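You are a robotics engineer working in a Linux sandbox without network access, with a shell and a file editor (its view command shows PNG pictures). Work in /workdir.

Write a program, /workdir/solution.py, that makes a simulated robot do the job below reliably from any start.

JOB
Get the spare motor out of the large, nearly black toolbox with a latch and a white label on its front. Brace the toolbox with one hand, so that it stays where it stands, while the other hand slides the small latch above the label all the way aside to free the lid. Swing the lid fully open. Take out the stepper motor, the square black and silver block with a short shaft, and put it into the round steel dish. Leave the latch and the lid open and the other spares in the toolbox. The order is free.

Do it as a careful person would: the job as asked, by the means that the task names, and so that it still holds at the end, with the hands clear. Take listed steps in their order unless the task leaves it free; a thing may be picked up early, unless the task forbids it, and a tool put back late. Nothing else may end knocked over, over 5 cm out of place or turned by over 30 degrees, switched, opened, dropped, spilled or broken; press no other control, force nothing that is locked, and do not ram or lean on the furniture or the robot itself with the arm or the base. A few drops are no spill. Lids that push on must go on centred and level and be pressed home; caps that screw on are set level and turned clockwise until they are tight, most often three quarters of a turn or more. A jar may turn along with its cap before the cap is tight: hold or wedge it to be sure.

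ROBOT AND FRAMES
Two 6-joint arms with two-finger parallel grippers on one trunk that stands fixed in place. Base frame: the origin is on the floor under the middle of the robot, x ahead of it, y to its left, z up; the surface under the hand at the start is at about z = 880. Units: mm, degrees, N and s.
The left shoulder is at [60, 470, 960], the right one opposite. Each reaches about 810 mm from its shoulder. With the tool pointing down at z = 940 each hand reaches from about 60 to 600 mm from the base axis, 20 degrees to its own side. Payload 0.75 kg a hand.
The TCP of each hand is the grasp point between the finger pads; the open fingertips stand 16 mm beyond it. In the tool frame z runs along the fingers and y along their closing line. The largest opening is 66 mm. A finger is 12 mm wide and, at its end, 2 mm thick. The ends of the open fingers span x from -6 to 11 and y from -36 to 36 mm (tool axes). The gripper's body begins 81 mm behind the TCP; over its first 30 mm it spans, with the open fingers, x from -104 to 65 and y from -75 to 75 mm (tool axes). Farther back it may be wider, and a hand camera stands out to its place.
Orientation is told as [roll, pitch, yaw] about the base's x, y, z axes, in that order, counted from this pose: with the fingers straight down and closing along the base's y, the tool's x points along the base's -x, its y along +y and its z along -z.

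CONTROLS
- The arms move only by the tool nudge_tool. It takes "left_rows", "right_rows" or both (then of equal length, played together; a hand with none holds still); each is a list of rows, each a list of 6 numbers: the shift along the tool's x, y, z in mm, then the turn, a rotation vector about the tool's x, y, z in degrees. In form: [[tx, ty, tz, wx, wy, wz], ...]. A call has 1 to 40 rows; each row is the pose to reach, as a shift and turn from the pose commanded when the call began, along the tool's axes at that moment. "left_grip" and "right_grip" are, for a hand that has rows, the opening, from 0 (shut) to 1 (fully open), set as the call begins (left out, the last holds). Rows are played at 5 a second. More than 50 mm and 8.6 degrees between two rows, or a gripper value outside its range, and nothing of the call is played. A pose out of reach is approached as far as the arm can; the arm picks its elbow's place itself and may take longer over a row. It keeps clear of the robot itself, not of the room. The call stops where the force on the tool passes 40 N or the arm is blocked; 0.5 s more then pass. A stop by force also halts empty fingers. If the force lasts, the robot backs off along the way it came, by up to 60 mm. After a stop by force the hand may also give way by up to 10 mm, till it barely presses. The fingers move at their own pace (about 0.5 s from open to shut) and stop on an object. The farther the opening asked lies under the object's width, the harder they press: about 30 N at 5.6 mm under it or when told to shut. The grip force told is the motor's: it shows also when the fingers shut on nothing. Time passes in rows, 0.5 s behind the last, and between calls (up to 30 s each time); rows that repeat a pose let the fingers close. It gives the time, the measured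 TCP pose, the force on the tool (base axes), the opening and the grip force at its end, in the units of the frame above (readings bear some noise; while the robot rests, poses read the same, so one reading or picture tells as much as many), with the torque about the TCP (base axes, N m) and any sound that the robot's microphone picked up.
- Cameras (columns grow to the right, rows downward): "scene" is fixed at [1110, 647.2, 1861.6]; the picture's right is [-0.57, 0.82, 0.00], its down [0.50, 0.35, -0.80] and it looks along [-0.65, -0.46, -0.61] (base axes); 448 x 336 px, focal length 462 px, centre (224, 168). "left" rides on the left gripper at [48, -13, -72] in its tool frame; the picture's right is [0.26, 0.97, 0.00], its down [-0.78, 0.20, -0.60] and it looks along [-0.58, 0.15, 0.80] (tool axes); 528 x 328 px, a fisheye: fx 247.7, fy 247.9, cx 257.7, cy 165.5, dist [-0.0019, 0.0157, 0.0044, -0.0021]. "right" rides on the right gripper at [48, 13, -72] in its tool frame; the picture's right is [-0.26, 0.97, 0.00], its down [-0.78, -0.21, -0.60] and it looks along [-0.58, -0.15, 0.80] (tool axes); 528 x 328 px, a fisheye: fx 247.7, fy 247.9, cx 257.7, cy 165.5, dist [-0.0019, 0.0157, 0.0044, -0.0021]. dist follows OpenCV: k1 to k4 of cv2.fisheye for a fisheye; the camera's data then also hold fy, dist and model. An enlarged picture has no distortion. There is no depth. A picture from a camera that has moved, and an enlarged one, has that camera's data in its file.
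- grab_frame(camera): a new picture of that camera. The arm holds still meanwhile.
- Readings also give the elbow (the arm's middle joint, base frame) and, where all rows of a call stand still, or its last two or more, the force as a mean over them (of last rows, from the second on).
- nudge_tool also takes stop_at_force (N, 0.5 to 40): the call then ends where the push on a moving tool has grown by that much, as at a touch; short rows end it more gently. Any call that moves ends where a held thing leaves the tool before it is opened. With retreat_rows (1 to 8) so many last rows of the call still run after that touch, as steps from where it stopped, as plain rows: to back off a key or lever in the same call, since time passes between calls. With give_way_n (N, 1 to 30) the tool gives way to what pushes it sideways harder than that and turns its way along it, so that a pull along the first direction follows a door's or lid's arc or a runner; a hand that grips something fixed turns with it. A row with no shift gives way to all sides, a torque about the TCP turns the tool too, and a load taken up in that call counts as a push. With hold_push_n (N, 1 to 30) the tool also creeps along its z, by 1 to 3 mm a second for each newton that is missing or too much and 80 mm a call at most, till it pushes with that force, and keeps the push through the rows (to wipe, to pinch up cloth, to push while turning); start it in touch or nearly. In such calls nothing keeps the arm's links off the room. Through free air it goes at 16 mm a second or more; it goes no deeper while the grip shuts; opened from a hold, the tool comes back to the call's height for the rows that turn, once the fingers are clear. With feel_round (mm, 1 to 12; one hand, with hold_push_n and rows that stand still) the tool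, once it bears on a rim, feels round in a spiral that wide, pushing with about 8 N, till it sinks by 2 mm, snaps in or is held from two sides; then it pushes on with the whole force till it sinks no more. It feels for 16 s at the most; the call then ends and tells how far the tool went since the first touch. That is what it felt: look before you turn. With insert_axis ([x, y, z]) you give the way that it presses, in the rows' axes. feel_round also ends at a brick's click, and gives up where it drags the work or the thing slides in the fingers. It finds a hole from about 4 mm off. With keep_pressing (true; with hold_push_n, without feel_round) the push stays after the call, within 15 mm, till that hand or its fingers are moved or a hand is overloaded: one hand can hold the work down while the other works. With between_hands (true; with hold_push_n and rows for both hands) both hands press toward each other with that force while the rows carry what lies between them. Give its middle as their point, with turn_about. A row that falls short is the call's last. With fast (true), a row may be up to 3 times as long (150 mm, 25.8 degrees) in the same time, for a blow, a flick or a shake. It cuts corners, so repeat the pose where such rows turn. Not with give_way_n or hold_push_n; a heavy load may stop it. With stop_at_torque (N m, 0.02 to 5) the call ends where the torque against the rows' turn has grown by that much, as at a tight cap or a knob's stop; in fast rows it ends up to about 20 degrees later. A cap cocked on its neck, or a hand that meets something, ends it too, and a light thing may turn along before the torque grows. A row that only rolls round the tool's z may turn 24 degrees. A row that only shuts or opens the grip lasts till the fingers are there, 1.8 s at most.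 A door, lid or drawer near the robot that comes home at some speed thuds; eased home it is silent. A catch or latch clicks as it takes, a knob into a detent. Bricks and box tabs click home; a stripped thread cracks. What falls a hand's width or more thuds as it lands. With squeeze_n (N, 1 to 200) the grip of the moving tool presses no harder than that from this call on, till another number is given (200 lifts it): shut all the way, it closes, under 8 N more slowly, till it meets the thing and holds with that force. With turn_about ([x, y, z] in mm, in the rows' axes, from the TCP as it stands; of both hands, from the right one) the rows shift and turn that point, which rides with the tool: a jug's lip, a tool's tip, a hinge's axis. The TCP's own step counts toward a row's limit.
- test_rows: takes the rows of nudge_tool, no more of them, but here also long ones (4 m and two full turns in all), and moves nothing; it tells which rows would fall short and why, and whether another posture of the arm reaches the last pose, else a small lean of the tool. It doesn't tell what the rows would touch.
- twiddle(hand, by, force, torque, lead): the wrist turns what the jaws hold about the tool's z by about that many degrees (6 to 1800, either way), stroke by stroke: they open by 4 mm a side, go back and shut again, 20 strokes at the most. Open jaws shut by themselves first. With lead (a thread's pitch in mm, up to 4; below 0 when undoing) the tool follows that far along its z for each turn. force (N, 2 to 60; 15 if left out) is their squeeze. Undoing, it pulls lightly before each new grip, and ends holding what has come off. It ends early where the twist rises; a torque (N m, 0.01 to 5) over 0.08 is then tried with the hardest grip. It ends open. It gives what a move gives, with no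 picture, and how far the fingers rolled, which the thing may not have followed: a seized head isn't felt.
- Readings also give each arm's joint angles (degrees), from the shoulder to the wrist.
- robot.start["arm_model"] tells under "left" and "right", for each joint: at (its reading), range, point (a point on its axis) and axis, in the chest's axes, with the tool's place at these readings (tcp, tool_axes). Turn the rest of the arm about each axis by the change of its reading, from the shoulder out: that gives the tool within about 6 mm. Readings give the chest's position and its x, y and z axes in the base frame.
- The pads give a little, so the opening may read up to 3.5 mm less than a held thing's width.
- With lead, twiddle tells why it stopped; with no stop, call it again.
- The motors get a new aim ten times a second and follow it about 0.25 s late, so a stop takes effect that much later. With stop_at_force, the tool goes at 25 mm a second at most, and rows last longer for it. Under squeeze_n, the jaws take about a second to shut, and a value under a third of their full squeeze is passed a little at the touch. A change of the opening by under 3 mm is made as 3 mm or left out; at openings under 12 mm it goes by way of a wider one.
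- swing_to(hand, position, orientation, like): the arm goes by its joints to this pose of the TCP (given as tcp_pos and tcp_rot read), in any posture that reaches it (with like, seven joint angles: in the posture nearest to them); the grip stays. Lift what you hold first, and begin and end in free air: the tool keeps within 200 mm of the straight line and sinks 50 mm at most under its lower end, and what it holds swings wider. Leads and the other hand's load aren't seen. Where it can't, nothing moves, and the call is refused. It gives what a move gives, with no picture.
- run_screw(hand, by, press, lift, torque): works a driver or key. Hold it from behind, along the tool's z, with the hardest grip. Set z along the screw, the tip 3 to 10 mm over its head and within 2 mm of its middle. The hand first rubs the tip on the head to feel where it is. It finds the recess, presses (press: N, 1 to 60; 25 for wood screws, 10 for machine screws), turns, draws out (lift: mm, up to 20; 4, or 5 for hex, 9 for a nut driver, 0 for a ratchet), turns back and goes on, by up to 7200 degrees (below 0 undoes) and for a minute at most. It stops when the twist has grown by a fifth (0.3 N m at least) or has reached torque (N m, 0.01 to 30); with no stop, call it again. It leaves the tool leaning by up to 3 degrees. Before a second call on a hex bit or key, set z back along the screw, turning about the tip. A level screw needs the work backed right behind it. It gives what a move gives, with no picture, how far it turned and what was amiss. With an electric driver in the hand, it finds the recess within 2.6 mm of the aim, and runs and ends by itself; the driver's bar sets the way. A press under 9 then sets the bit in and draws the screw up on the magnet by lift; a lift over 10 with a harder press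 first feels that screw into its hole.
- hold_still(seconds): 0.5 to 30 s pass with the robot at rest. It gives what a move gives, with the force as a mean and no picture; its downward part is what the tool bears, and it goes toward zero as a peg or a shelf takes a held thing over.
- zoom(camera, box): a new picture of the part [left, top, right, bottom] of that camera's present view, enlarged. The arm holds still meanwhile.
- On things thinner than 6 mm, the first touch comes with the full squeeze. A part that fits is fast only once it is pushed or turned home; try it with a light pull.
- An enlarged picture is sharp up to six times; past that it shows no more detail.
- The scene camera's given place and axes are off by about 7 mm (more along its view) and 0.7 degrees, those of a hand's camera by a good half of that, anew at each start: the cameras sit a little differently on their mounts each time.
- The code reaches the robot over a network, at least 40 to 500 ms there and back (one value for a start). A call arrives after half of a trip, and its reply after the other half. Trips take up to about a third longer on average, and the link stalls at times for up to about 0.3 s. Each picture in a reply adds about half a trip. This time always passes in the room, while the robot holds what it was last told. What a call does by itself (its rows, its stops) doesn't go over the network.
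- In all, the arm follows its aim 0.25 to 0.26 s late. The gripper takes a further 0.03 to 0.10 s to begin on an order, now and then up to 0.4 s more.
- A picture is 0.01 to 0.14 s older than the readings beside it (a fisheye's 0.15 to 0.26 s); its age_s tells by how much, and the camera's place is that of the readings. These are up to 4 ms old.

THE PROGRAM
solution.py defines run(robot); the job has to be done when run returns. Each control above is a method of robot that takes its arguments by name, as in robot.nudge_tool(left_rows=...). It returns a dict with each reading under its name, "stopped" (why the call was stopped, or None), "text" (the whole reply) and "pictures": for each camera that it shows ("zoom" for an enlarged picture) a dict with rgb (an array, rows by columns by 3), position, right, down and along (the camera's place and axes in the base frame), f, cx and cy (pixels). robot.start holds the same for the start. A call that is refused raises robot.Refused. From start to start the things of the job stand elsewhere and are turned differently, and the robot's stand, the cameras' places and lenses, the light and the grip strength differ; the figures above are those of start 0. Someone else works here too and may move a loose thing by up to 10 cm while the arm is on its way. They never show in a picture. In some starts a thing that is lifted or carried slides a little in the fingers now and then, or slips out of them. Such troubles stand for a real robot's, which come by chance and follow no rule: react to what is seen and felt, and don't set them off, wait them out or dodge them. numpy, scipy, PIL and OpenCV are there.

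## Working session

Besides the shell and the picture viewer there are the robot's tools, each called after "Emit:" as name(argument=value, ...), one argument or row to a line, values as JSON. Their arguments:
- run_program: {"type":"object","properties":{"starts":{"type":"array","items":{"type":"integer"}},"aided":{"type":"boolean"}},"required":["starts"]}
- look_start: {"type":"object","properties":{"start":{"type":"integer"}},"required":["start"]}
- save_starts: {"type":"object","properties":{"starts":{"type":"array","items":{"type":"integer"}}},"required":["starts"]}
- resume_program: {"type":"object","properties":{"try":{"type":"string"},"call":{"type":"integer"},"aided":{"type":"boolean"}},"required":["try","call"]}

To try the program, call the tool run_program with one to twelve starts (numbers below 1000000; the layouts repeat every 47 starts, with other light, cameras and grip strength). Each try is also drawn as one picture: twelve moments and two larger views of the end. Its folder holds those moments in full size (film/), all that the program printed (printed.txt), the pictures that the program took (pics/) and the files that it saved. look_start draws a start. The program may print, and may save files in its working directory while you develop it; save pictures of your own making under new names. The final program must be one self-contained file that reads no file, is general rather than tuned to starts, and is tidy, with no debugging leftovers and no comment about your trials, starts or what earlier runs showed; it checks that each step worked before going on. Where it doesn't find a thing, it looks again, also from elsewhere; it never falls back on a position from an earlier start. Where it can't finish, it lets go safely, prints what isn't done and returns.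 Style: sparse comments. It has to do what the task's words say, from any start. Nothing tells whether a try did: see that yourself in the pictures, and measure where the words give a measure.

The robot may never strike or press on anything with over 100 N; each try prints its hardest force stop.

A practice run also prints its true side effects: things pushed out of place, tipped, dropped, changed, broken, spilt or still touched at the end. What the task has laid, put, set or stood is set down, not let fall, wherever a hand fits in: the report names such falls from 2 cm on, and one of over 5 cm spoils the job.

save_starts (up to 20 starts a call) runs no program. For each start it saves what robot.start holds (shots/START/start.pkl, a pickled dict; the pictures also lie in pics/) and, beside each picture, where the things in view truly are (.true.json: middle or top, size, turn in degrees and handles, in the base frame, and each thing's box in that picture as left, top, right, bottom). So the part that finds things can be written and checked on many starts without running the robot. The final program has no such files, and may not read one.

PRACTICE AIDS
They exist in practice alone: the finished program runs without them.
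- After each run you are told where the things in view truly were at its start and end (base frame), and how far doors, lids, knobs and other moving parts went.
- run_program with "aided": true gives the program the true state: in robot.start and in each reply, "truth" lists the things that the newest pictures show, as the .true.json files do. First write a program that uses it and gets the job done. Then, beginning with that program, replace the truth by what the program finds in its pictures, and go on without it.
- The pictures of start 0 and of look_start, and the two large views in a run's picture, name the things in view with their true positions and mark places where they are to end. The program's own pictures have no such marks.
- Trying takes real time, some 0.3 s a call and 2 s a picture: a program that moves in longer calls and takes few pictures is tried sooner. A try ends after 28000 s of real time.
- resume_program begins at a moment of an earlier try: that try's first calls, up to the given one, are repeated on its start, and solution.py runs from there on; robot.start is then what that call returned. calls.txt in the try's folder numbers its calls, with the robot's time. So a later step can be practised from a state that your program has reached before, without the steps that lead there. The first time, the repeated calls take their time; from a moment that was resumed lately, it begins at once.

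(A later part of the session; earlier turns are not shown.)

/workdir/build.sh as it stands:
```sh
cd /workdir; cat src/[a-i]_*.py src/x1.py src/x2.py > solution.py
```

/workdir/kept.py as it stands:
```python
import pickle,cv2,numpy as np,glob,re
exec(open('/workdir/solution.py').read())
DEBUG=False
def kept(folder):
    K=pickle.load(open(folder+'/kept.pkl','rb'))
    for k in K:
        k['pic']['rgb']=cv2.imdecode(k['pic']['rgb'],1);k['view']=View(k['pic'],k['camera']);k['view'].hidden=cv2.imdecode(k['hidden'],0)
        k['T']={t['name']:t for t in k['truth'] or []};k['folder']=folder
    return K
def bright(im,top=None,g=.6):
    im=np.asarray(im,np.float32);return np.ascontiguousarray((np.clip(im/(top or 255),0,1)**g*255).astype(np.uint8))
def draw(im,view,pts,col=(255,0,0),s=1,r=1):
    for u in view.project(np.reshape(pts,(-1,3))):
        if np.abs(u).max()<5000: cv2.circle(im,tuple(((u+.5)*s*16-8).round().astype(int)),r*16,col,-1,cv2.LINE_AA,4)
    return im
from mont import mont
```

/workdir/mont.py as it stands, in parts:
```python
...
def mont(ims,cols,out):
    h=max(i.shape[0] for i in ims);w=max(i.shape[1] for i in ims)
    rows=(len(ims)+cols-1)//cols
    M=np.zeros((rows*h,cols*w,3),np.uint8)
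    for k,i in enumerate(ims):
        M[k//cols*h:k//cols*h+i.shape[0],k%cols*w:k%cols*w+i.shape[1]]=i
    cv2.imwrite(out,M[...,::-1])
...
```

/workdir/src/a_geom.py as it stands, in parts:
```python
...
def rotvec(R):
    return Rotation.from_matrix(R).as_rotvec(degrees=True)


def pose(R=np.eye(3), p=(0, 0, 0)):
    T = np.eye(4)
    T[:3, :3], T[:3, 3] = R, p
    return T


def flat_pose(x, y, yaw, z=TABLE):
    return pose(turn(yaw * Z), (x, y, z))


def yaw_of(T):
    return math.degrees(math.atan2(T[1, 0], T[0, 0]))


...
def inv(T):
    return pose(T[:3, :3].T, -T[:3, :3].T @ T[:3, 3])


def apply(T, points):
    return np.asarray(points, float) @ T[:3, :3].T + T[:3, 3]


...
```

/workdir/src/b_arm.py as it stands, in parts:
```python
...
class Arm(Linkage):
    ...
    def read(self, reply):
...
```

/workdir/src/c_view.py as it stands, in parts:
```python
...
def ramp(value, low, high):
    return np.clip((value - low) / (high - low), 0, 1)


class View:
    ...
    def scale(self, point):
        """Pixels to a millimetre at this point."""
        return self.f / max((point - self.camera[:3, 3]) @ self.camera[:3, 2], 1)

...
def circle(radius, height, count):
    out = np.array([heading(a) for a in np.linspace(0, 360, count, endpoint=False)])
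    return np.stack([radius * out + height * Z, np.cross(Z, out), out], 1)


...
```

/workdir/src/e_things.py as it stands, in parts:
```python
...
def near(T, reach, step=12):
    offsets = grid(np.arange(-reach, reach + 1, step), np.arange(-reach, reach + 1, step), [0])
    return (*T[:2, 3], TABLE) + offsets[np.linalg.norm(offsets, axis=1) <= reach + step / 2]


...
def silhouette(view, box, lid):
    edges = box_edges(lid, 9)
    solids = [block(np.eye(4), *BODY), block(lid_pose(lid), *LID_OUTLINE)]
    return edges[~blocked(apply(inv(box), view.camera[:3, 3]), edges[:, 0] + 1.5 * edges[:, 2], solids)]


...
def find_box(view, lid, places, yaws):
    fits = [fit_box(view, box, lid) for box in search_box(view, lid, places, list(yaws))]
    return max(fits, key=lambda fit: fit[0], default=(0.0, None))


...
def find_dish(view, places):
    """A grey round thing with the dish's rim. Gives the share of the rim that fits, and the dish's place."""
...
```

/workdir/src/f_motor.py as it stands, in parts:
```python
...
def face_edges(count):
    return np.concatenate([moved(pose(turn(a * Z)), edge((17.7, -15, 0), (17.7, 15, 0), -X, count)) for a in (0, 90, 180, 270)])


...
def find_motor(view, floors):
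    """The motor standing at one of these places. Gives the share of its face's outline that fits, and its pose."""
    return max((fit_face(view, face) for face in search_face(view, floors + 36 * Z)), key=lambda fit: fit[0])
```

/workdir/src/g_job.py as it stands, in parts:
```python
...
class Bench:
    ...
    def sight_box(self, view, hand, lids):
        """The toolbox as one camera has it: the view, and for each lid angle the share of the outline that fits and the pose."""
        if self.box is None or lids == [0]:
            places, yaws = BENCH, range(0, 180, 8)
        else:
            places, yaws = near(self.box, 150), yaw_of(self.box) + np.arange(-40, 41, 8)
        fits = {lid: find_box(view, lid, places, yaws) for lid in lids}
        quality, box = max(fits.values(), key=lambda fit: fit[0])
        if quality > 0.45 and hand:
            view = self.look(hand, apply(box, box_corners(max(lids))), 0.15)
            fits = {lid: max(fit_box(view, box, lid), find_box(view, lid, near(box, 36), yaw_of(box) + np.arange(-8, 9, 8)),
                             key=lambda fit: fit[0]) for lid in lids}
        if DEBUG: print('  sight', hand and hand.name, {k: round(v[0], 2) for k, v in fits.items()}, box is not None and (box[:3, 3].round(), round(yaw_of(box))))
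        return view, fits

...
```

```bash
cd /workdir; grep -v 'settle\|touch' runs/023_start105/out.txt | head -60 | cut -c1-150
```

```text
== survey
calib right [0.6 1.5 1.7] [1.   0.26]
calib right [0.5 1.5 1.5] [1.  0.5]
calib right [0.5 1.6 1.5] [1. 1.]
calib left [-1.9  0.7  0.5] [1. 1.]
  sight right {0: np.float64(0.98)} (array([ 436., -188.,  880.]), 113)
  sight left {0: np.float64(0.68)} (array([ 473., -155.,  875.]), 119)
  label -0.3 2 lid 0
  sight None {0: np.float64(0.75)} (array([220., 203., 879.]), 90)
  label -0.3 2 lid 0
  sight right {0: np.float64(0.93)} (array([ 438., -185.,  879.]), 113)
  sight left {0: np.float64(0.49)} (array([492., -77., 885.]), 23)
  label -0.6 1 lid 0
  dish right 0.78 [469. 243. 869.]
  dish left 0.84 [472. 287. 873.]
SURVEY box [ 426. -169.] -67 dish [470. 265.] lid 0
plan to the latch 1.2
plan to brace the toolbox 1.2
== latch
latch right (78, 37, 0) brace [ 5. 56.  0.] [-102  -42  105]
  anchor right [  4.5  -2.  -12.4] [ 0.6  1.5 -4. ] 13 4
  outline 0.89
  anchor left [19.3  6.9  5.6] [ 0.2  3.3 -5.6] 21 6
  anchor right [-0.6 -1.6  3.5] [0.4 0.4 0.1] 10 4
   bear 21 [ 0.5  0.5 19.9] [-0.3  1.9 -1.7]
  anchor right [2.8 2.8 1.6] [ 0.2 -0.1  0. ] 10 4
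  offset -0.25
== latched
  latch start [-16.7 -68.5  77.8] 0.1 1.44
   latch [-14.9 -68.   79.1] 0.5 [ 4. 14. -3.] brace 0.0 0.0 21 20
   latch [-14.7 -68.   79.1] 1.7 [ 4. 16. -4.] brace 0.0 0.0 21 20
   latch [-14.3 -68.3  79. ] 2.9 [ 5. 19. -3.] brace -0.4 1.6 21 32
   latch [-14.1 -68.4  79. ] 4.8 [ 5. 17. -5.] brace -0.6 2.6 21 27
   latch [-12.1 -68.2  79.4] 5.7 [-0.  7. -5.] brace -0.6 2.6 21 27
   latch [ -3.8 -66.4  80.3] 1.6 [ 5. 14. -2.] brace -8.2 0.9 21 4
   latch [ -1.  -67.6  80.4] 2.0 [ 4. 15. -2.] brace -8.2 0.9 21 4
   latch [  2.2 -67.5  79.9] 0.8 [ 1. 10. -4.] brace -8.2 0.9 21 4
   latch [  2.7 -67.5  79.7] 1.9 [ 4. 14. -1.] brace -8.2 0.9 21 4
   latch [  5.6 -67.3  80.1] 1.2 [ 6. 11. -3.] brace -8.2 0.9 21 4
   latch [  8.2 -67.9  79.8] 0.7 [ 4. 13. -2.] brace -8.2 0.9 21 4
   latch [  9.7 -67.7  80.3] 1.4 [ 5. 15. -1.] brace -8.2 0.9 21 4
   latch [ 12.1 -67.5  79.8] 0.9 [ 4. 12. -1.] brace -8.2 0.9 21 4
   latch [ 13.5 -67.9  79.6] 1.6 [ 5. 15. -1.] brace -8.2 0.9 21 4
  anchor right [-9.7 28.5 -2.7] [-0.3  0.3 -5.9] 30 10
  offset 0.0
== latched
  latch start [-15.6 -69.1  78. ] -0.0 1.37
   latch [-13.2 -68.5  78.2] 0.1 [-2.  3. -8.] brace -8.2 0.9 21 4
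   latch [-10.3 -67.   80.8] 0.1 [ 6. 10. -3.] brace -8.2 0.9 21 4
   latch [ -7.4 -67.4  80.2] 0.1 [ 6. 11. -1.] brace -8.2 0.9 21 4
   latch [ -4.2 -67.2  80.2] 0.1 [ 6. 10. -3.] brace -8.2 0.9 21 4
   latch [ -4.  -67.5  80.3] 1.9 [ 6. 13. -1.] brace -8.2 0.9 21 4
   latch [ -1.6 -66.6  80.6] 0.7 [ 5. 13. -1.] brace -8.2 0.9 21 4
   latch [ -0.4 -66.9  80.7] 1.1 [ 6. 13. -0.] brace -8.2 0.9 21 4
   latch [  0.8 -66.5  80.9] 1.0 [ 6. 14. -1.] brace -8.2 0.9 21 4
   latch [  2.5 -66.2  81.2] 1.1 [10. 10. -1.] brace -8.2 0.9 21 4
   latch [  4.1 -67.5  80.6] 1.8 [ 6. 11. -3.] brace -8.2 0.9 21 4
   latch [  6.4 -66.7  80.3] 1.7 [ 5. 12.  0.] brace -8.2 0.9 21 4
   latch [ 10.1 -67.6  78.7] 0.4 [ 4. 10. -3.] brace -8.2 0.9 21 4
   latch [ 13.1 -67.1  79.9] 0.1 [ 8.  7. -4.] brace -8.2 0.9 21 4
```

```bash
cd /workdir && grep -v 'settle\|touch\|   latch \[' runs/023_start107/out.txt | head -110 | cut -c1-130
```

```text
== survey
calib right [-3.7 -2.7  1.7] [1.   0.18]
calib right [-3.7 -2.6  1.4] [1.   0.76]
calib right [-3.7 -2.6  1.5] [1. 1.]
calib left [-5.4 -1.1  6.3] [1. 1.]
  sight right {0: np.float64(0.99)} (array([ 440., -133.,  879.]), 117)
  sight left {0: np.float64(0.68)} (array([ 438., -134.,  871.]), 112)
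  label -0.5 2 lid 0
  dish right 0.81 [314. 171. 884.]
  dish left 0.62 [336. 189. 877.]
SURVEY box [ 436. -138.] -65 dish [325. 180.] lid 0
plan to the latch 1.0
plan to brace the toolbox 1.1
== latch
latch right (78, 37, 0) brace [ 4. 56.  0.] [-102  -42  105]
  anchor right [-9.  10.9 -0.8] [ 1.1 -2.3  0. ] 14 3
  outline 0.74
  anchor left [-10.5  -4.    4.2] [-0.5  1.2  2.3] 12 3
  anchor right [ 0.8 -1.6  1. ] [-0.5  0.8  0.3] 12 2
   bear 21 [-5.   7.5 15. ] [-0.3  1.3 -1.3]
  anchor right [-0.3  4.3  1.5] [ 0.3 -0.  -0.2] 16 2
  offset 0.0
== latched
  latch start [-16.4 -69.   78.6] 0.2 1.6
  anchor right [-14.6  27.3  -1.2] [-0.3  0.  -5.3] 47 5
  offset 0.25
== latched
  latch start [-15.1 -69.3  78.2] 0.0 1.56
  anchor right [-12.2  20.2  -1. ] [-0.1  0.3 -4.5] 71 10
Setback: a thing is no longer where it was
== survey
  sight right {0: np.float64(0.98)} (array([ 459., -164.,  880.]), 127)
  sight left {0: np.float64(0.66)} (array([ 454., -172.,  865.]), 120)
  label -0.5 2 lid 0
  dish right 0.81 [315. 171. 884.]
  dish left 0.68 [339. 186. 865.]
SURVEY box [ 455. -168.] -56 dish [327. 179.] lid 0
plan to the latch 1.9
plan to brace the toolbox 2.1
== latch
latch right (64, 37, 0) brace [-7. 56.  0.] [-102  -42  105]
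  anchor right [-6.6 12.8 -0. ] [ 0.8 -1.9 -0.2] 14 2
  outline 0.81
  anchor left [-6.6 -1.   5.8] [-0.5  1.9  1.5] 9 2
  anchor right [-1.2 -1.9  0.7] [-0.3  0.5  0.3] 14 1
   bear 21 [-8.  12.9 14.4] [-1.2  2.  -2. ]
  anchor right [1.1 2.8 1.6] [ 0.3 -0.  -0.2] 16 2
  offset 0.5
== latched
  latch start [-15.2 -68.8  79.2] -0.1 1.59
  anchor right [-14.1  24.3  -1.9] [-0.5  0.1 -4.1] 43 4
  offset 0.75
== latched
  latch start [-15.6 -67.9  79. ] 0.1 1.56
  anchor right [-12.    8.2  -0.7] [ 0.1  0.3 -2.5] 57 7
  offset 0.75
== latched
  latch start [-14.7 -68.8  78.4] 0.1 1.57
  anchor right [-10.2  14.4  -0.5] [-0.3  0.3 -3.3] 74 10
Setback: a thing is no longer where it was
== survey
  sight right {0: np.float64(0.81)} (array([ 486., -191.,  879.]), 137)
  sight left {0: np.float64(0.49)} (array([ 478., -192.,  872.]), 132)
  label -0.4 1 lid 0
  sight None {0: np.float64(0.97)} (array([ 491., -200.,  891.]), 135)
  label -0.9 2 lid 0
  dish right 0.82 [314. 172. 884.]
  dish left 0.43 [ 756. -308.  886.]
SURVEY box [ 491. -198.] -44 dish [314. 172.] lid 0
plan to the latch 4.5
plan to brace the toolbox 3.6
== latch
latch right (50, 31, 0) brace [-17.  37. -90.] [-102  -20  105]
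  anchor right [5.  9.1 0.2] [ 0.9 -1.5  1.7] 10 2
  outline 0.55
  anchor left [ 0.9 -2.9  0.5] [-0.   2.1  1.6] 3 3
  anchor right [-0.8  0.8  0.2] [-0.4  0.5  0.1] 11 2
   bear 21 [  8.  -15.7  26.7] [-0.9  1.3 -2.3]
  anchor right [0.6 2.6 1.6] [ 0.1 -0.1 -0.1] 14 2
  offset 0.5
== latched
  latch start [-15.4 -68.5  79.5] -0.1 1.46
REPLY time_s: 321.0 left_tcp_pos: [407.5, -142.0, 1020.7] left_tcp_rot: [-54.5, -1.6, 27.5] left_ft_force: [4.6, -7.2, 4.4] left_f
  anchor right [-17.2  19.7  -1.3] [-0.   0.1 -4.4] 35 3
  offset 2.0
== latched
  latch start [-14.3 -67.8  79.3] 0.1 1.47
  anchor right [-14.8  11.6  -1.1] [-0.2  0.4 -3.7] 52 6
  offset 1.5
== latched
  latch start [-14.6 -67.7  78.4] 0.1 1.48
  anchor right [-7.2  3.4 -0.8] [ 0.   0.3 -1.4] 59 8
  offset 1.5
== latched
Setback: the latch is not all the way aside
== survey
  sight right {0: np.float64(0.96)} (array([ 511., -211.,  879.]), 147)
  sight left {0: np.float64(0.73)} (array([ 503., -209.,  873.]), 141)
  label -0.8 2 lid 0
  dish right 0.81 [314. 171. 884.]
  dish left 0.66 [336. 189. 876.]
SURVEY box [ 504. -222.] -36 dish [325. 180.] lid 0
plan to the latch 5.4
plan to brace the toolbox 4.7
== latch
latch right (85, 37, 0) brace [-44.  20. -90.] [-102  -42  105]
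  anchor right [-14.6   3.7  -9.1] [-0.2  0.8  0.1] 18 1
  outline 0.77
  anchor left [-14.8  -4.1  -1.8] [0.  1.  2.3] 15 3
  anchor right [1.4 0.8 3. ] [-0.2  0.1  0.3] 15 1
```

View /workdir/runs/023_start107/film.png

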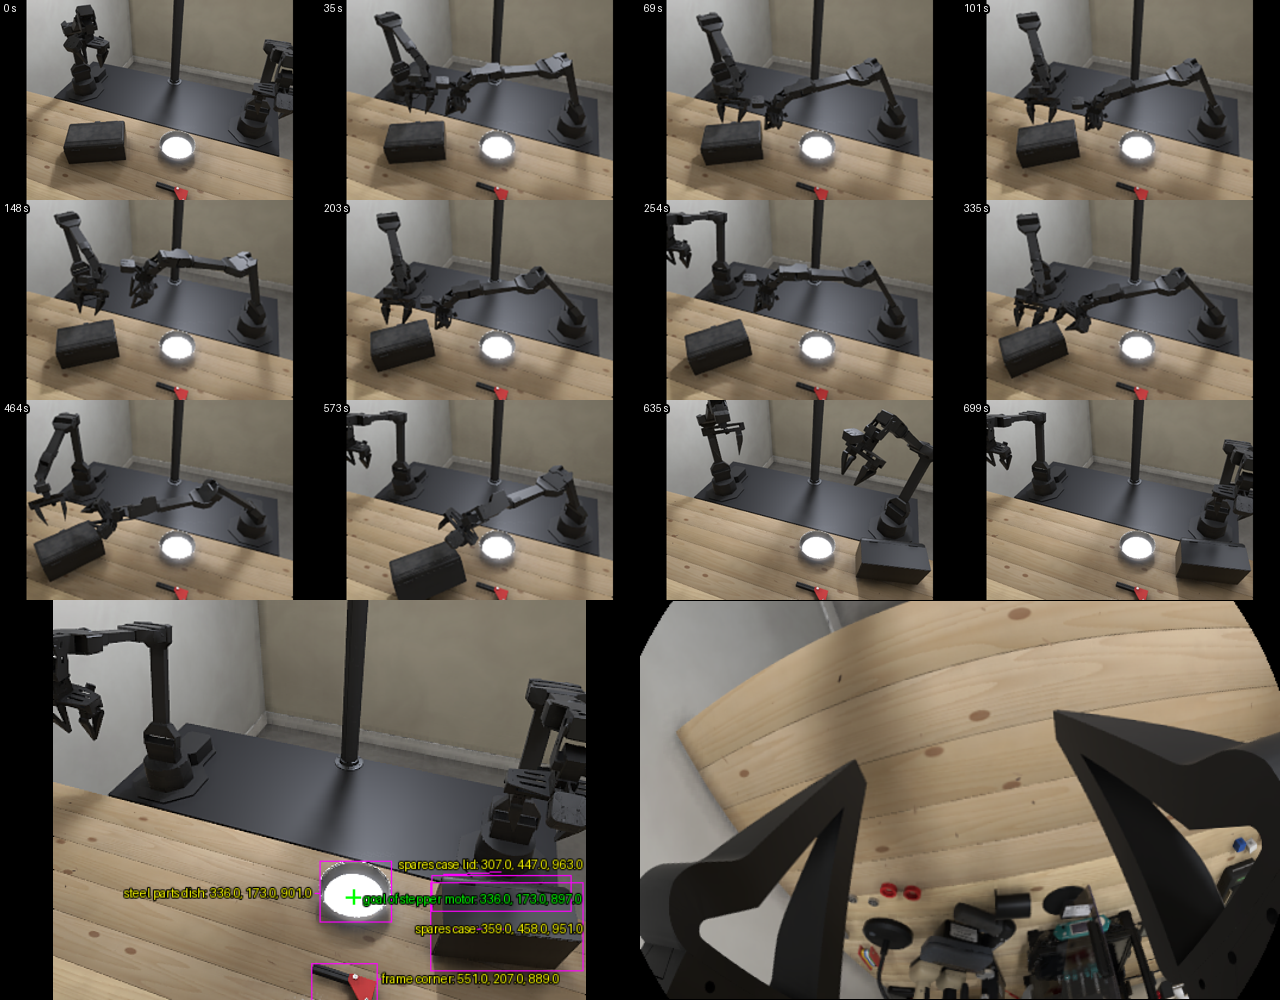

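```bash
cd /workdir && grep -A14 -m1 'bear' runs/023_start107/out.txt | cut -c1-130; grep -B12 -m1 'bear' runs/023_start107/out.txt | grep touch;  for s in 100 101 102 103 104 106; do grep -h '^latch\|bear\|offset\|Setback' runs/023_start$s/out.txt | cut -c1-80 | tr '\n' '|'; echo; done
```

```text
   bear 21 [-5.   7.5 15. ] [-0.3  1.3 -1.3]
  anchor right [-0.3  4.3  1.5] [ 0.3 -0.  -0.2] 16 2
  offset 0.0
== latched
   settle [-0.1  0.1  0.6]
  latch start [-16.4 -69.   78.6] 0.2 1.6
   latch [-13.4 -67.7  78.1] 0.1 [ 6. 14. -1.] brace 0.0 0.0 21 18
   latch [-10.8 -67.3  78.2] 0.1 [ 7. 14. -4.] brace 0.0 0.0 21 18
   latch [-10.8 -68.   78.5] 1.6 [ 8. 15. -3.] brace 0.0 0.0 21 18
   latch [-10.6 -68.   78.4] 2.6 [ 7. 16. -3.] brace -1.7 1.4 21 18
   latch [-10.5 -67.7  78.6] 3.3 [ 4. 17. -5.] brace -1.7 1.4 21 18
   latch [ -8.4 -68.1  78.6] 3.7 [ 5. 16. -4.] brace -1.7 1.4 21 18
   latch [ -8.2 -68.   78.7] 5.2 [ 4. 18. -1.] brace -2.3 2.8 21 18
   latch [ -1.1 -67.2  78.9] 1.0 [ 7. 14. -4.] brace -7.3 0.6 21 5
   latch [  0.4 -68.6  78.8] 1.7 [ 8. 15. -3.] brace -7.3 0.6 21 5
   touch 8 [0.3 0.4 7.3]
   touch 4 [0.6 0.6 4.8]
   touch 0 [ 1.2 -0.4  4.2]
   touch -4 [ 1.4 -1.6  4. ]
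latch right (50, 37, 0) brace [-11.  37. -90.] [-102  -20  105]|   bear 21 [ 0.2  1.8 15.2] [-0.2  1.4 -1.3]|  offset 0.75|  offset 9.75|  offset 21.0|  offset 26.25|latch right (85, 44, 0) brace [-33.  29.  90.] [-102  -42  105]|   bear 21 [-3.6  4.4 17.7] [-0.9  1.5 -1.2]|  offset 25.75|latch right (85, 44, 0) brace [-34.  29.  90.] [-102  -42  105]|   bear 21 [-3.7  4.6 19. ] [-1.9  0.6 -0.4]|  offset 25.75|latch right (85, 44, 0) brace [-33.  29.  90.] [-102  -42  105]|   bear 21 [ 0.5 -0.9 18.8] [-0.4  0.8 -1.1]|  offset 26.25|latch right (85, 44, 0) brace [-34.  29.  90.] [-102  -42  105]|   bear 21 [ 2.8 -4.6 22.6] [-1.4  0.3 -0.6]|  offset 25.75|latch right (85, 44, 0) brace [ -1.  29. -90.] [-102  -42  105]|   bear 21 [-0.5  2.9 19.3] [ 0.1  0.5 -1. ]|  offset 26.0|Setback: a thing is no longer where it was|
latch left (85, 44, 0) brace [189.  56.   0.] [ 75 -20 105]|   bear 21 [ 7.2 11.7 23.3] [-0.1 -0.3 -0.3]|  offset 0.25|  offset 25.75|
latch right (78, 37, 0) brace [10. 56.  0.] [-102  -42  105]|   bear 21 [ 5.9 -6.4 21.6] [-0.1  0.4 -0.3]|  offset -0.25|  offset 26.0|
latch right (78, 37, 0) brace [ 10.  46. -90.] [-102  -42  105]|   bear 21 [-2.5  1.2 15.7] [-0.1  1.5 -1.6]|  offset 0.0|  offset 26.0|
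Setback: did not find both the toolbox and the dish|latch right (78, 37, 0) brace [ 21.  37. -90.] [-102  -42  105]|Setback: the bracing hand did not meet the lid|latch right (71, 44, 0) brace [ 22.  29. -90.] [-102  -42  105]|Setback: the toolbox is not where it was|latch right (78, 37, 0) brace [ 21.  37. -90.] [-102  -42  105]|Setback: the bracing hand did not meet the lid|latch right (78, 31, 0) brace [ 38.  46. -90.] [-102  -42  105]|   bear 21 [ 3.1 -5.  21.6] [-0.2  0.6 -1.2]|  offset -0.25|  offset 26.0|Setback: the motor is not where it was|
latch right (78, 37, 0) brace [ 14.  46. -90.] [-102  -42  105]|   bear 21 [ 1.4 -4.9 20.7] [-0.1  0.5 -0.8]|  offset 0.0|  offset 26.25|Setback: did not find the motor|Setback: did not find the motor|Setback: did not find the motor|
```

```bash
cd /workdir && sed -i 's/{k: round(v\[0\], 2) for k, v in fits.items()}/[round(float(v[0]), 2) for v in fits.values()]/' src/g_job.py && F="s/np.float64//g;s/array//g"; grep -v 'settle\|touch\|plan\|calib' runs/023_start100/out.txt | sed "$F" | awk '/   latch \[/{n++; if(n>16) next} {print}' | sed -n '12,75p' | cut -c1-135
```

```text
  anchor left [16.3 14.1  6.1] [-1.7  1.3 -1.2] 22 2
  anchor right [ 3.1 -2.6  1.8] [ 0.2 -0.6 -0.2] 15 6
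   bear 21 [ 0.2  1.8 15.2] [-0.2  1.4 -1.3]
  anchor right [1.  3.5 1.5] [ 0.2 -0.2 -0.1] 14 6
  offset 0.75
== latched
  latch start [-15.8 -68.6  77.9] 0.0 1.78
   latch [-15.2 -67.8  79.5] 1.2 [-1. -2. -9.] brace 0.0 0.0 21 15
   latch [-13.  -66.9  81.5] 1.7 [3. 3. 1.] brace 0.0 0.0 21 15
   latch [-12.6 -67.7  79.6] 3.1 [-2.  6.  5.] brace -0.7 1.7 21 27
   latch [-12.2 -68.2  78.7] 4.3 [-3.  4.  7.] brace -0.7 1.7 21 27
   latch [-12.  -68.1  78.7] 5.9 [-14.  -8.   0.] brace -0.9 3.2 21 32
   latch [-11.7 -67.4  78.8] 7.5 [-17.  -7.   0.] brace -0.9 3.2 21 32
   latch [-11.5 -67.3  78.8] 9.3 [ 5. 18. -2.] brace -1.2 5.1 21 21
   latch [-11.  -68.   78.8] 10.8 [ 6. 20. -3.] brace -1.2 5.1 21 21
   latch [  3.1 -71.   78.9] 4.2 [ 1.  5. -6.] brace -1.6 2.3 21 17
   latch [  3.9 -67.9  80.4] 5.9 [-4.  7. -4.] brace -1.6 2.3 21 17
   latch [  4.3 -67.6  80.9] 7.7 [-14.   1.   1.] brace -1.8 4.2 21 23
   latch [  4.7 -67.6  80.7] 9.0 [-3. 13.  7.] brace -1.8 4.2 21 23
   latch [  6.  -69.2  78.4] 10.1 [-14.   0.  -0.] brace -1.8 5.5 18 19
   latch [ 23.8 -71.9  79.1] 0.9 [-5. -4.  2.] brace -2.0 0.5 18 15
  anchor right [-8.4 -1.4 -1.2] [-0.2  0.3 -2.6] 8 9
  offset 9.75
== latched
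  latch start [ -6.8 -68.9  78. ] 0.0 1.81
   latch [ -6.2 -67.4  80.1] 1.1 [-10.  -7.  -0.] brace -2.0 0.5 18 15
   latch [ -5.8 -66.9  80.7] 2.2 [1. 2. 2.] brace -2.0 0.5 18 15
  anchor right [-8.6 19.8  0.2] [ 0.1 -0.  -3. ] 16 12
  offset 21.0
== latched
  latch start [  4.4 -67.7  79.7] -0.1 1.78
  anchor right [-2.8 -0.6  0.7] [ 0.2 -0.2 -0. ] 17 12
  offset 26.25
== latched
== lid
lid right (98, 20, 90) -60
  anchor right [-8.7 16.3 15. ] [ 2.4 -3.8  3.3] 37 10
  anchor right [ 3.8 -7.  -1.3] [ 0.2  0.4 -0.2] 29 10
   lid end [-59.7 -45.2  91.5]
== survey
  sight right {96.0: (0.74), 80: (0.69), 62: (0.65), 44: (0.5), 22: (0.64), 0: (0.85)} (([ 564., -169.,  864.]), -41)
  sight left {96.0: (0.56), 80: (0.52), 62: (0.53), 44: (0.56), 22: (0.56), 0: (0.64)} (([ 558., -144.,  838.]), -40)
  label 0.6 2 lid 0
  dish right 0.81 [390. 105. 875.]
  dish left 0.72 [374. 139. 865.]
SURVEY box [ 550. -168.] -40 dish [382. 122.] lid 0
== latch
latch right (85, 44, 0) brace [-33.  29.  90.] [-102  -42  105]
  anchor right [34.2 -7.   2.6] [3.6 1.7 0.1] 35 4
  outline 0.59
  anchor left [44.5 14.4 30.6] [-1.7 -0.1  1.6] 56 2
  anchor right [ 0.4 -1.2 -2.4] [-0.6  0.6 -0.4] 36 4
   bear 21 [-3.6  4.4 17.7] [-0.9  1.5 -1.2]
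  anchor right [2.3 1.8 2.5] [ 0.1 -0.4  0. ] 38 4
  offset 25.75
== latched
== lid
lid right (106, 20, 90) -60
  anchor right [ 4.1 -4.6  8.7] [ 1.4 -3.2 -0.2] 44 5
  anchor right [ 1.4  0.4 -0.3] [ 0.   0.3 -0.4] 45 5
   lid end [-60.7 -46.4  90.2]
== survey
  sight right {96.0: (0.75), 80: (0.68), 62: (0.65), 44: (0.49), 22: (0.62), 0: (0.84)} (([ 564., -169.,  864.]), -41)
  sight left {96.0: (0.58), 80: (0.51), 62: (0.49), 44: (0.58), 22: (0.5), 0: (0.66)} (([ 555., -125.,  855.]), -35)
```

```bash
cd /workdir && F="s/np.float64//g;s/array//g"; grep -v 'settle\|plan\|calib\|   latch \[' runs/023_start104/out.txt | sed "$F" | sed -n '1,48p' | cut -c1-125
```

```text
== survey
  sight right {0: (0.8)} (([ 495., -112.,  885.]), 75)
  sight left {0: (0.88)} (([ 490., -137.,  892.]), 79)
  label -1.2 2 lid 0
  dish right 0.22 [194.  44. 880.]
  dish left 0.51 [448. 399. 866.]
  dish None 0.54 [498. 418. 879.]
  sight right {0: (0.95)} (([ 498., -110.,  893.]), 75)
  sight left {0: (0.85)} (([ 487., -132.,  910.]), 80)
  label -1.4 2 lid 0
  dish right 0.27 [227. 511. 879.]
  dish left 0.53 [454. 391. 872.]
  dish None 0.54 [497. 418. 879.]
  sight right {0: (0.99)} (([ 492., -113.,  880.]), 76)
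  sight left {0: (0.95)} (([ 486., -132.,  889.]), 79)
  label -1.2 2 lid 0
  dish right 0.59 [477. 436. 895.]
  dish left 0.49 [445. 400. 885.]
  dish None 0.54 [497. 418. 879.]
  sight right {0: (0.74)} (([ 498., -111.,  892.]), 75)
  sight left {0: (0.83)} (([ 499., -145.,  902.]), 79)
  label -0.5 2 lid 0
  dish right 0.29 [214. 564. 881.]
  dish left 0.45 [456. 389. 872.]
  dish None 0.54 [497. 418. 879.]
Setback: did not find both the toolbox and the dish
== survey
  sight right {0: (0.79)} (([ 496., -112.,  886.]), 75)
  sight left {0: (0.87)} (([ 491., -138.,  892.]), 79)
  label -1.2 2 lid 0
  dish right 0.26 [201. 305. 880.]
  dish left 0.51 [450. 397. 868.]
  dish None 0.56 [498. 418. 879.]
  sight right {0: (0.95)} (([ 499., -110.,  893.]), 75)
  sight left {0: (0.79)} (([ 488., -130.,  910.]), 80)
  label -1.4 2 lid 0
  dish right 0.26 [208. 530. 876.]
  dish left 0.73 [460. 395. 863.]
SURVEY box [ 492. -124.] -102 dish [460. 395.] lid 0
== latch
latch right (78, 37, 0) brace [ 21.  37. -90.] [-102  -42  105]
  anchor right [-4.5 -0.2 -2.1] [-3.2 -0.7  0.9] 5 3
  outline 0.55
  anchor left [ 25.7   7.  -16. ] [ -0.3   2.7 -10.8] 31 11
  anchor right [-0.9  0.5  2.2] [0.2 0.4 0.3] 5 3
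   touch 8 [-0.3 -1.3  8.9]
   touch 4 [ 0.4 -0.3  6.3]
   touch 0 [ 0.8 -1.   0.6]
```

```bash
cd /workdir && cat > sk.py <<'EOF'
import sys
exec(open('kept.py').read())
# usage: sk.py run:idx,idx ...   (no idx: list)
ims=[]
for a in sys.argv[1:]:
    f,_,ii=a.partition(':');K=kept('runs/'+f)
    if not ii:
        print(f,' '.join('%d:%s/%s'%(i,k['stage'][:4],k['hand'][0]) for i,k in enumerate(K[:90])));continue
    for i in map(int,ii.split(',')):
        k=K[i];v=k['view'];im=bright(v.rgb,g=.7);im[v.hidden>0]=im[v.hidden>0]*.75
        s=min(420/im.shape[1],300/im.shape[0]);im=cv2.resize(im,None,fx=s,fy=s,interpolation=cv2.INTER_AREA)
        cv2.putText(im,'%s %d %s'%(f[9:],i,k['hand'][0]),(3,14),0,.5,(255,255,0),1);ims.append(im)
if ims: mont(ims,3,'v/a.png')
EOF
cat mont.py; python3 sk.py 023_start100 023_start104 023_start106 | cut -c1-900
```

```text
import sys,pickle,numpy as np,cv2
def mont(ims,cols,out):
    h=max(i.shape[0] for i in ims);w=max(i.shape[1] for i in ims)
    rows=(len(ims)+cols-1)//cols
    M=np.zeros((rows*h,cols*w,3),np.uint8)
    for k,i in enumerate(ims):
        M[k//cols*h:k//cols*h+i.shape[0],k%cols*w:k%cols*w+i.shape[1]]=i
    cv2.imwrite(out,M[...,::-1])
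if __name__=='__main__':
    cam=sys.argv[1];ims=[]
    for s in sys.argv[3:]:
        d=pickle.load(open(f'shots/{s}/start.pkl','rb'))
        im=d['pictures'][cam]['rgb'].copy();cv2.putText(im,s,(5,20),0,0.7,(255,0,0),2);ims.append(im)
    mont(ims,4,sys.argv[2])
023_start100 0:surv/r 1:surv/r 2:surv/l 3:surv/r 4:surv/l 5:surv/r 6:surv/l 7:surv/r 8:surv/l 9:latc/r 10:latc/l 11:latc/r 12:latc/r 13:latc/r 14:latc/r 15:latc/r 16:lid/r 17:lid/r 18:surv/r 19:surv/l 20:surv/r 21:surv/l 22:surv/r 23:surv/l 24:latc/r 25:latc/l 26:latc/r 27:latc/r 28:lid/r 29:lid/r 30:surv/r 31:surv/l 32:surv/r 33:surv/l 34:surv/r 35:surv/l 36:latc/r 37:latc/l 38:latc/r 39:latc/r 40:lid/r 41:lid/r 42:surv/r 43:surv/l 44:surv/r 45:surv/l 46:surv/r 47:surv/l 48:latc/r 49:latc/l 50:latc/r 51:latc/r 52:lid/r 53:lid/r 54:surv/r 55:surv/l 56:surv/r 57:surv/l 58:surv/r 59:surv/l 60:latc/r 61:latc/l 62:latc/r 63:latc/r 64:lid/r 65:lid/r 66:surv/r 67:surv/l 68:surv/r 69:surv/l 70:surv/r 71:surv/l 72:latc/r 73:latc/l 74:latc/r 75:latc/r 76:lid/r 77:surv/r 78:surv/l 79:surv/r 80:surv/l 81:surv/r 82:surv/l 83:lid/r 84:lid/r 85:surv/r 86:surv/l 87:surv/r 88:surv/l 89:surv/r
023_start104 0:surv/r 1:surv/l 2:surv/r 3:surv/l 4:surv/r 5:surv/l 6:surv/l 7:surv/s 8:surv/r 9:surv/l 10:surv/r 11:surv/l 12:surv/l 13:surv/s 14:surv/r 15:surv/l 16:surv/r 17:surv/l 18:surv/r 19:surv/l 20:surv/s 21:surv/r 22:surv/l 23:surv/r 24:surv/l 25:surv/l 26:surv/s 27:surv/r 28:surv/l 29:surv/r 30:surv/l 31:surv/l 32:surv/s 33:surv/r 34:surv/l 35:surv/r 36:surv/l 37:surv/r 38:surv/l 39:latc/r 40:latc/l 41:latc/r 42:surv/r 43:surv/l 44:surv/r 45:surv/l 46:surv/l 47:surv/s 48:latc/r 49:latc/l 50:surv/r 51:surv/l 52:surv/r 53:surv/l 54:surv/l 55:surv/s 56:surv/r 57:surv/l 58:surv/r 59:surv/l 60:surv/l 61:surv/s 62:latc/r 63:latc/l 64:latc/r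 65:surv/r 66:surv/l 67:surv/r 68:surv/l 69:surv/l 70:latc/r 71:latc/l 72:latc/r 73:latc/r 74:latc/r 75:lid/r 76:lid/r 77:surv/r 78:surv/l 79:surv/r 80:surv/l 81:surv/l 82:surv/s 83:seek/r 84:seek/r 85:pick/r 86:pick/r 87:pick/r 88:seek/r 89:pick/l
023_start106 0:surv/r 1:surv/l 2:surv/r 3:surv/l 4:surv/r 5:surv/l 6:surv/s 7:surv/r 8:surv/l 9:latc/r 10:latc/l 11:latc/r 12:latc/r 13:latc/r 14:lid/l 15:lid/l 16:surv/r 17:surv/l 18:surv/r 19:surv/l 20:surv/r 21:surv/l 22:seek/r 23:seek/r 24:pick/l 25:pick/l 26:pick/l 27:put/l 28:seek/l 29:seek/r 30:seek/r 31:seek/r 32:seek/r 33:seek/l 34:seek/l 35:seek/l 36:seek/l 37:seek/l 38:surv/r 39:surv/l 40:surv/r 41:surv/l 42:surv/r 43:surv/l 44:seek/l 45:seek/l 46:seek/r 47:seek/r 48:seek/r 49:seek/r 50:seek/l 51:seek/l 52:seek/l 53:seek/l 54:seek/l 55:surv/r 56:surv/l 57:surv/r 58:surv/l 59:surv/r 60:surv/l 61:seek/l 62:seek/l 63:seek/l 64:seek/l 65:seek/r 66:seek/r 67:seek/l 68:seek/l 69:seek/l 70:seek/l 71:seek/l 72:surv/r 73:surv/l 74:surv/r 75:surv/l 76:surv/r 77:surv/l 78:seek/l 79:seek/l
```

```bash
cd /workdir && python3 sk.py 023_start100:18,19,20,21,10 023_start104:6,40,49,85,87 023_start106:28,45 && sed -n '/== put/,$p' runs/023_start106/out.txt | grep -v 'settle\|touch\|plan' | head -14 | cut -c1-110
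```

```text
== put
  dish 0.79 [ 0.  6. -5.]
put (0, 90, 180) [354. 331. 948.]
  down [ 1.5 -0.3  1.8] 4.2
== seek
  dish 0.25 [  2. -20. -10.]
  outline 0.68
  anchor right [-0.3  0.3  0.5] [-0.1 -0.1 -0.1] 7 1
  motor 0.38 [-51.8 -85.3  41.3] 0
  outline 0.78
  anchor right [ 1.1 -1.2  0. ] [1.1 0.7 0.5] 8 1
  motor 0.36 [-17.5   3.5  38.9] 0
  motor 0.29 [-385.9   64.4   45.3] 34
  motor 0.18 [-411.5   19.7   48.5] -1
```

View /workdir/v/a.png

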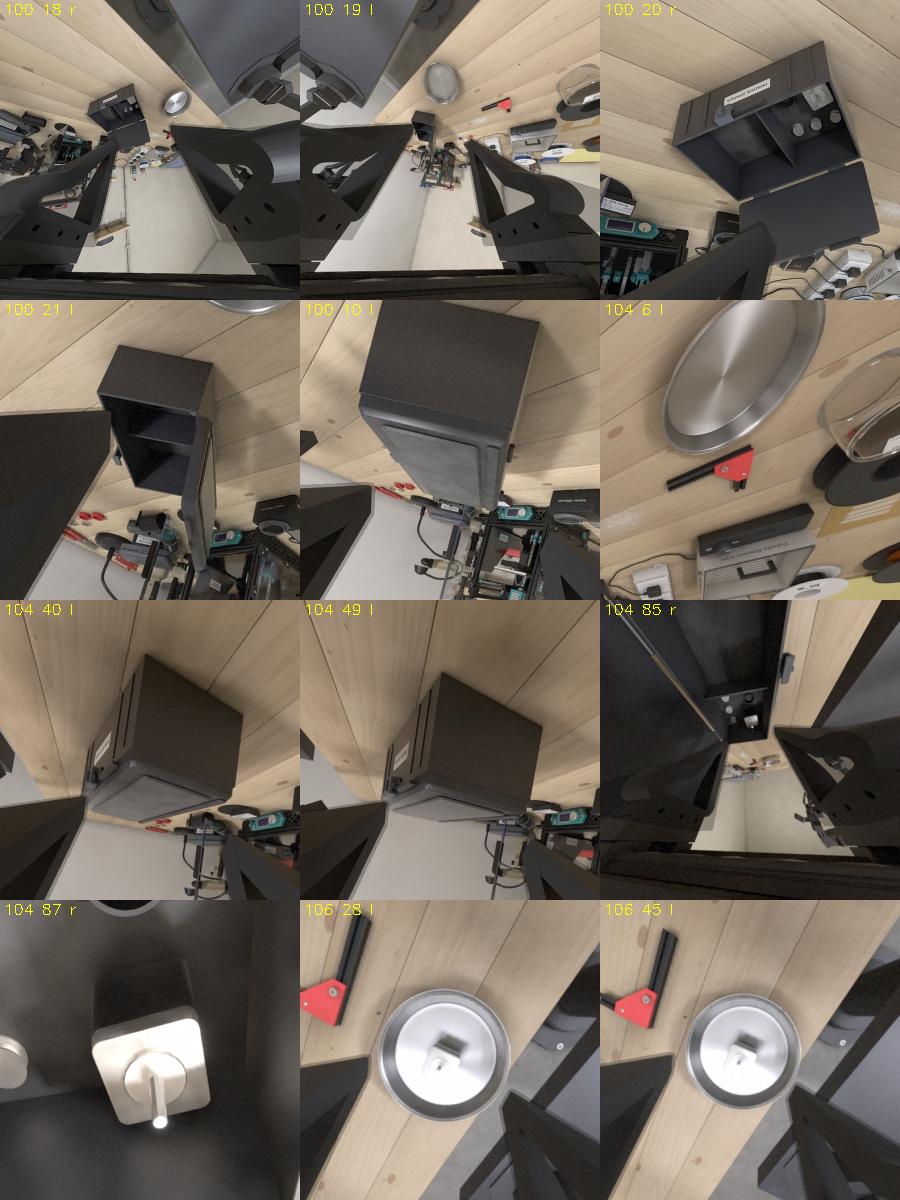

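```bash
cd /workdir && sh build.sh && cat > t11.py <<'EOF'
exec(open('kept.py').read())
ims=[]
def add(im): s=420/max(im.shape[:2]);ims.append(cv2.resize(im,None,fx=s,fy=s,interpolation=cv2.INTER_AREA))
K=kept('runs/023_start104')
for i in (40,49):
    k=K[i];v=k['view'];box=k['box']
    q,b=find_box(v,0,near(box,60,10),yaw_of(box)+np.arange(-12,13,4));print(q,(b-box)[:3,3].round(),rotvec(b[:3,:3]@box[:3,:3].T).round(1))
    im=bright(v.rgb);draw(im,v,apply(box,silhouette(v,box,0)[:,0]),(0,255,255));draw(im,v,apply(b,silhouette(v,b,0)[:,0]),r=2);add(im)
k=K[87];v=k['view'];m=apply(k['box'],(-84,-21,3));q,f=find_motor(v,near(pose(p=m),24,3)+3*Z);print(q,apply(inv(k['box']),f[:3,3]),yaw_of(f)-yaw_of(k['box']))
im=bright(v.rgb);draw(im,v,apply(f,face_edges(16)[:,0]),r=2);add(im)
for K,i in ((K,6),(kept('runs/023_start106'),28)):
    k=K[i];v=k['view'];d=k['dish'] if k['dish'] is not None else flat_pose(450,400,0)
    q,f=find_dish(v,near(d,130,6));print(q,f[:3,3],v.scale(f[:3,3]));im=bright(v.rgb,g=1);draw(im,v,apply(f,circle(74.5,42,72)[:,0]),r=2);add(im)
tone,warmth=v.against_wood;steel = ramp(-warmth, 0.06, 0.22) * ramp(tone, -1.0, -0.6);add(np.dstack([steel*255]*3).astype(np.uint8))
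mont(ims,3,'v/a.png')
EOF
python3 t11.py; sed -n '/== pick/,$p' runs/023_start104/out.txt | grep -v 'settle\|touch\|plan' | head -9 | cut -c1-110; grep -v 'settle\|touch\|   latch \[\|plan\|sight\|dish' runs/023_start107/out.txt | grep -B9 -A3 -m1 'Setback: stopped' | cut -c1-120
```

```text
0.5545454545454546 [29. -1. 16.] [ 0.3 -2.7 10.8]
0.3761467889908257 [ 33. -12.  14.] [-1.3 -2.9 11.5]
0.9384615384615385 [-82.93 -24.06  38.66] 96.65614204382828
0.49050632911392406 [449.07 398.39 867.19] 1.3421195562392738
0.2465753424657534 [358.63 311.47 870.47] 1.3287784053402143
== pick
pick right 16.0 (85, 65, 0) 6.0
  outline 0.69
  anchor right [-0.4  0.9 -6.2] [-0.4 -0.9 -1.1] 4 3
  motor 0.92 [-81.5 -23.   42. ] 5
  shift [-2.4  0.9 -3. ] 1.3
  motor 0.94 [-82.9 -24.1  38.7] 7
  shift [-1.6 -0.7  0.3] -0.0
  at grasp [ 0.9 -1.4 -0. ]
  latch start [-16.1 -68.8  79.3] 0.2 1.55
  anchor right [-12.    6.2  -1.7] [-0.1  0.2 -2.6] 27 2
  offset 19.0
== latched
  latch start [  4.  -68.5  78.8] -0.5 1.56
  anchor right [-3.8 -0.1 -0. ] [-0.   0.  -0.7] 30 3
  offset 25.5
== latched
REPLY time_s: 551.8 left_tcp_pos: [407.7, -176.4, 1030.0] left_tcp_rot: [-68.6, 1.8, 8.3] left_ft_force: [-18.6, 24.8, -
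Setback: stopped in row 6 (left hand): the force on the tool passed its limit at 40 N (the readings are from after the s
REPLY time_s: 559.2 left_tcp_pos: [423.0, -149.4, 1020.2] left_tcp_rot: [-63.9, 0.3, 7.1] left_ft_force: [-16.5, 22.5, -
REPLY time_s: 561.6 left_tcp_pos: [449.9, -91.6, 1022.5] left_tcp_rot: [-56.9, -2.6, 5.0] left_ft_force: [-17.3, 19.1, -
REPLY time_s: 564.1 left_tcp_pos: [471.8, -17.6, 1021.7] left_tcp_rot: [-48.2, -5.0, 2.4] left_ft_force: [-17.2, 17.0, -
```

View /workdir/v/a.png

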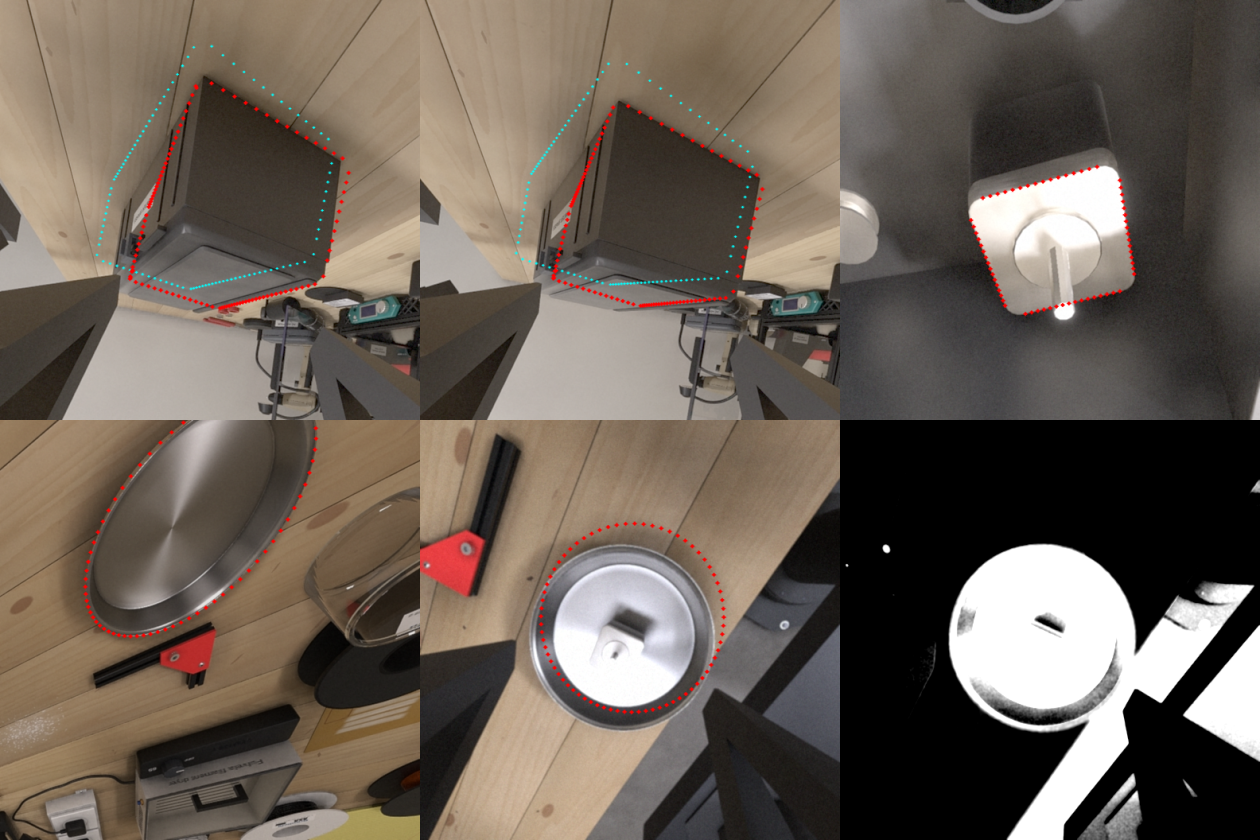

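```bash
cd /workdir && awk '/offset 9.75/{p=1} /offset 21/{p=0} p' runs/023_start100/out.txt | grep '   latch' | cut -c9-80 | tail -14; sed -n '/== pick/,$p' runs/023_start104/out.txt | grep -v 'settle\|touch\|plan\|sight\|dish\|label' | sed -n '10,24p' | cut -c1-100; for s in 103 104 106; do grep '   latch \[' runs/023_start$s/out.txt | awk '{printf "%s/%s/%s ", $(NF-9)~/\]/?$(NF-8):"", $(NF-3), $NF}' | cut -c1-260; echo; done
```

```text
 [ -5.8 -66.9  80.7] 2.2 [1. 2. 2.] brace -2.0 0.5 18 15
 [ -5.8 -67.4  80. ] 3.6 [-3.  8.  6.] brace -2.5 2.0 18 14
 [ -5.6 -67.8  79.3] 4.9 [-7.  2.  3.] brace -2.5 2.0 18 14
 [ -5.4 -67.5  79.1] 6.2 [-14.   1.   2.] brace -2.2 3.4 18 25
 [ -4.9 -67.3  79. ] 7.3 [-9.  3.  1.] brace -2.2 3.4 18 25
 [ -3.8 -67.4  79.2] 8.7 [-4.  6. -4.] brace -2.1 4.8 18 28
 [ -2.1 -67.5  79.9] 9.4 [ 6. 23. -5.] brace -2.1 4.8 18 28
 [ -0.2 -67.7  79.8] 9.5 [ 4. 21.  0.] brace -2.1 4.8 18 28
 [  2.4 -68.1  80. ] 9.6 [-12.   5.  -4.] brace -2.1 4.8 18 28
 [  6.5 -67.8  79.6] 9.1 [-15.   3.   0.] brace -2.1 4.8 18 28
 [  9.9 -67.5  79.9] 8.8 [-3. 13.  5.] brace -2.1 4.8 18 28
 [ 11.5 -67.4  79.5] 9.3 [-3. 15.  1.] brace -2.1 4.8 18 28
 [ 12.3 -67.8  79.5] 10.4 [-4. 13.  1.] brace -2.1 4.8 18 28
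 [ 30.2 -71.9  79.3] 1.2 [-11.  -7.  -0.] brace -11.0 0.7 18 21
  width 4.4
== put
put (36, 65, 0) [339.  39. 938.]
  down [ 1.1  0.9 -1. ] 4.4
== seek
  motor 0.98 [-125.1 -195.5   36.9] -40
== pick
pick left 58.0 (37, 85, 0) 10.5
  motor 0.98 [-120.1 -200.    32. ] -38
  shift [5.7 4.4 4. ] -2.2
  motor 0.06 [-110.9 -179.9   36. ] 8
Setback: the motor is not where it was
== survey
== seek
  motor 0.98 [-156.3 -148.5   38.9] -41
/0.0/16 /0.0/16 1.1/0.0/16 2.6/-0.0/31 4.1/-0.0/31 /-0.1/27 /-0.1/27 /-0.1/21 /-0.1/21 /-0.1/21 /-0.1/21 /-0.1/21 /-0.1/21 /-0.1/21 9.8/0.5/17 

/0.0/22 /0.0/22 /0.0/22 1.8/-0.0/17 /-0.0/17 /-0.0/17 /-0.0/17 /-0.0/17 /0.0/19 /0.0/19 /0.0/19 /0.0/19 /0.0/19 /0.0/19 6.8/0.3/24 

/0.0/21 0.1/0.0/21 /0.0/21 /0.0/21 /-1.4/18 /-1.3/20 /-1.3/20 /-1.2/19 /-1.2/19 /-1.2/19 /-1.2/19 /-1.2/19 /-1.4/13 /-1.4/13 /-1.4/13 /-1.4/13 /-1.4/13 /-1.4/13 /-1.4/13 
```

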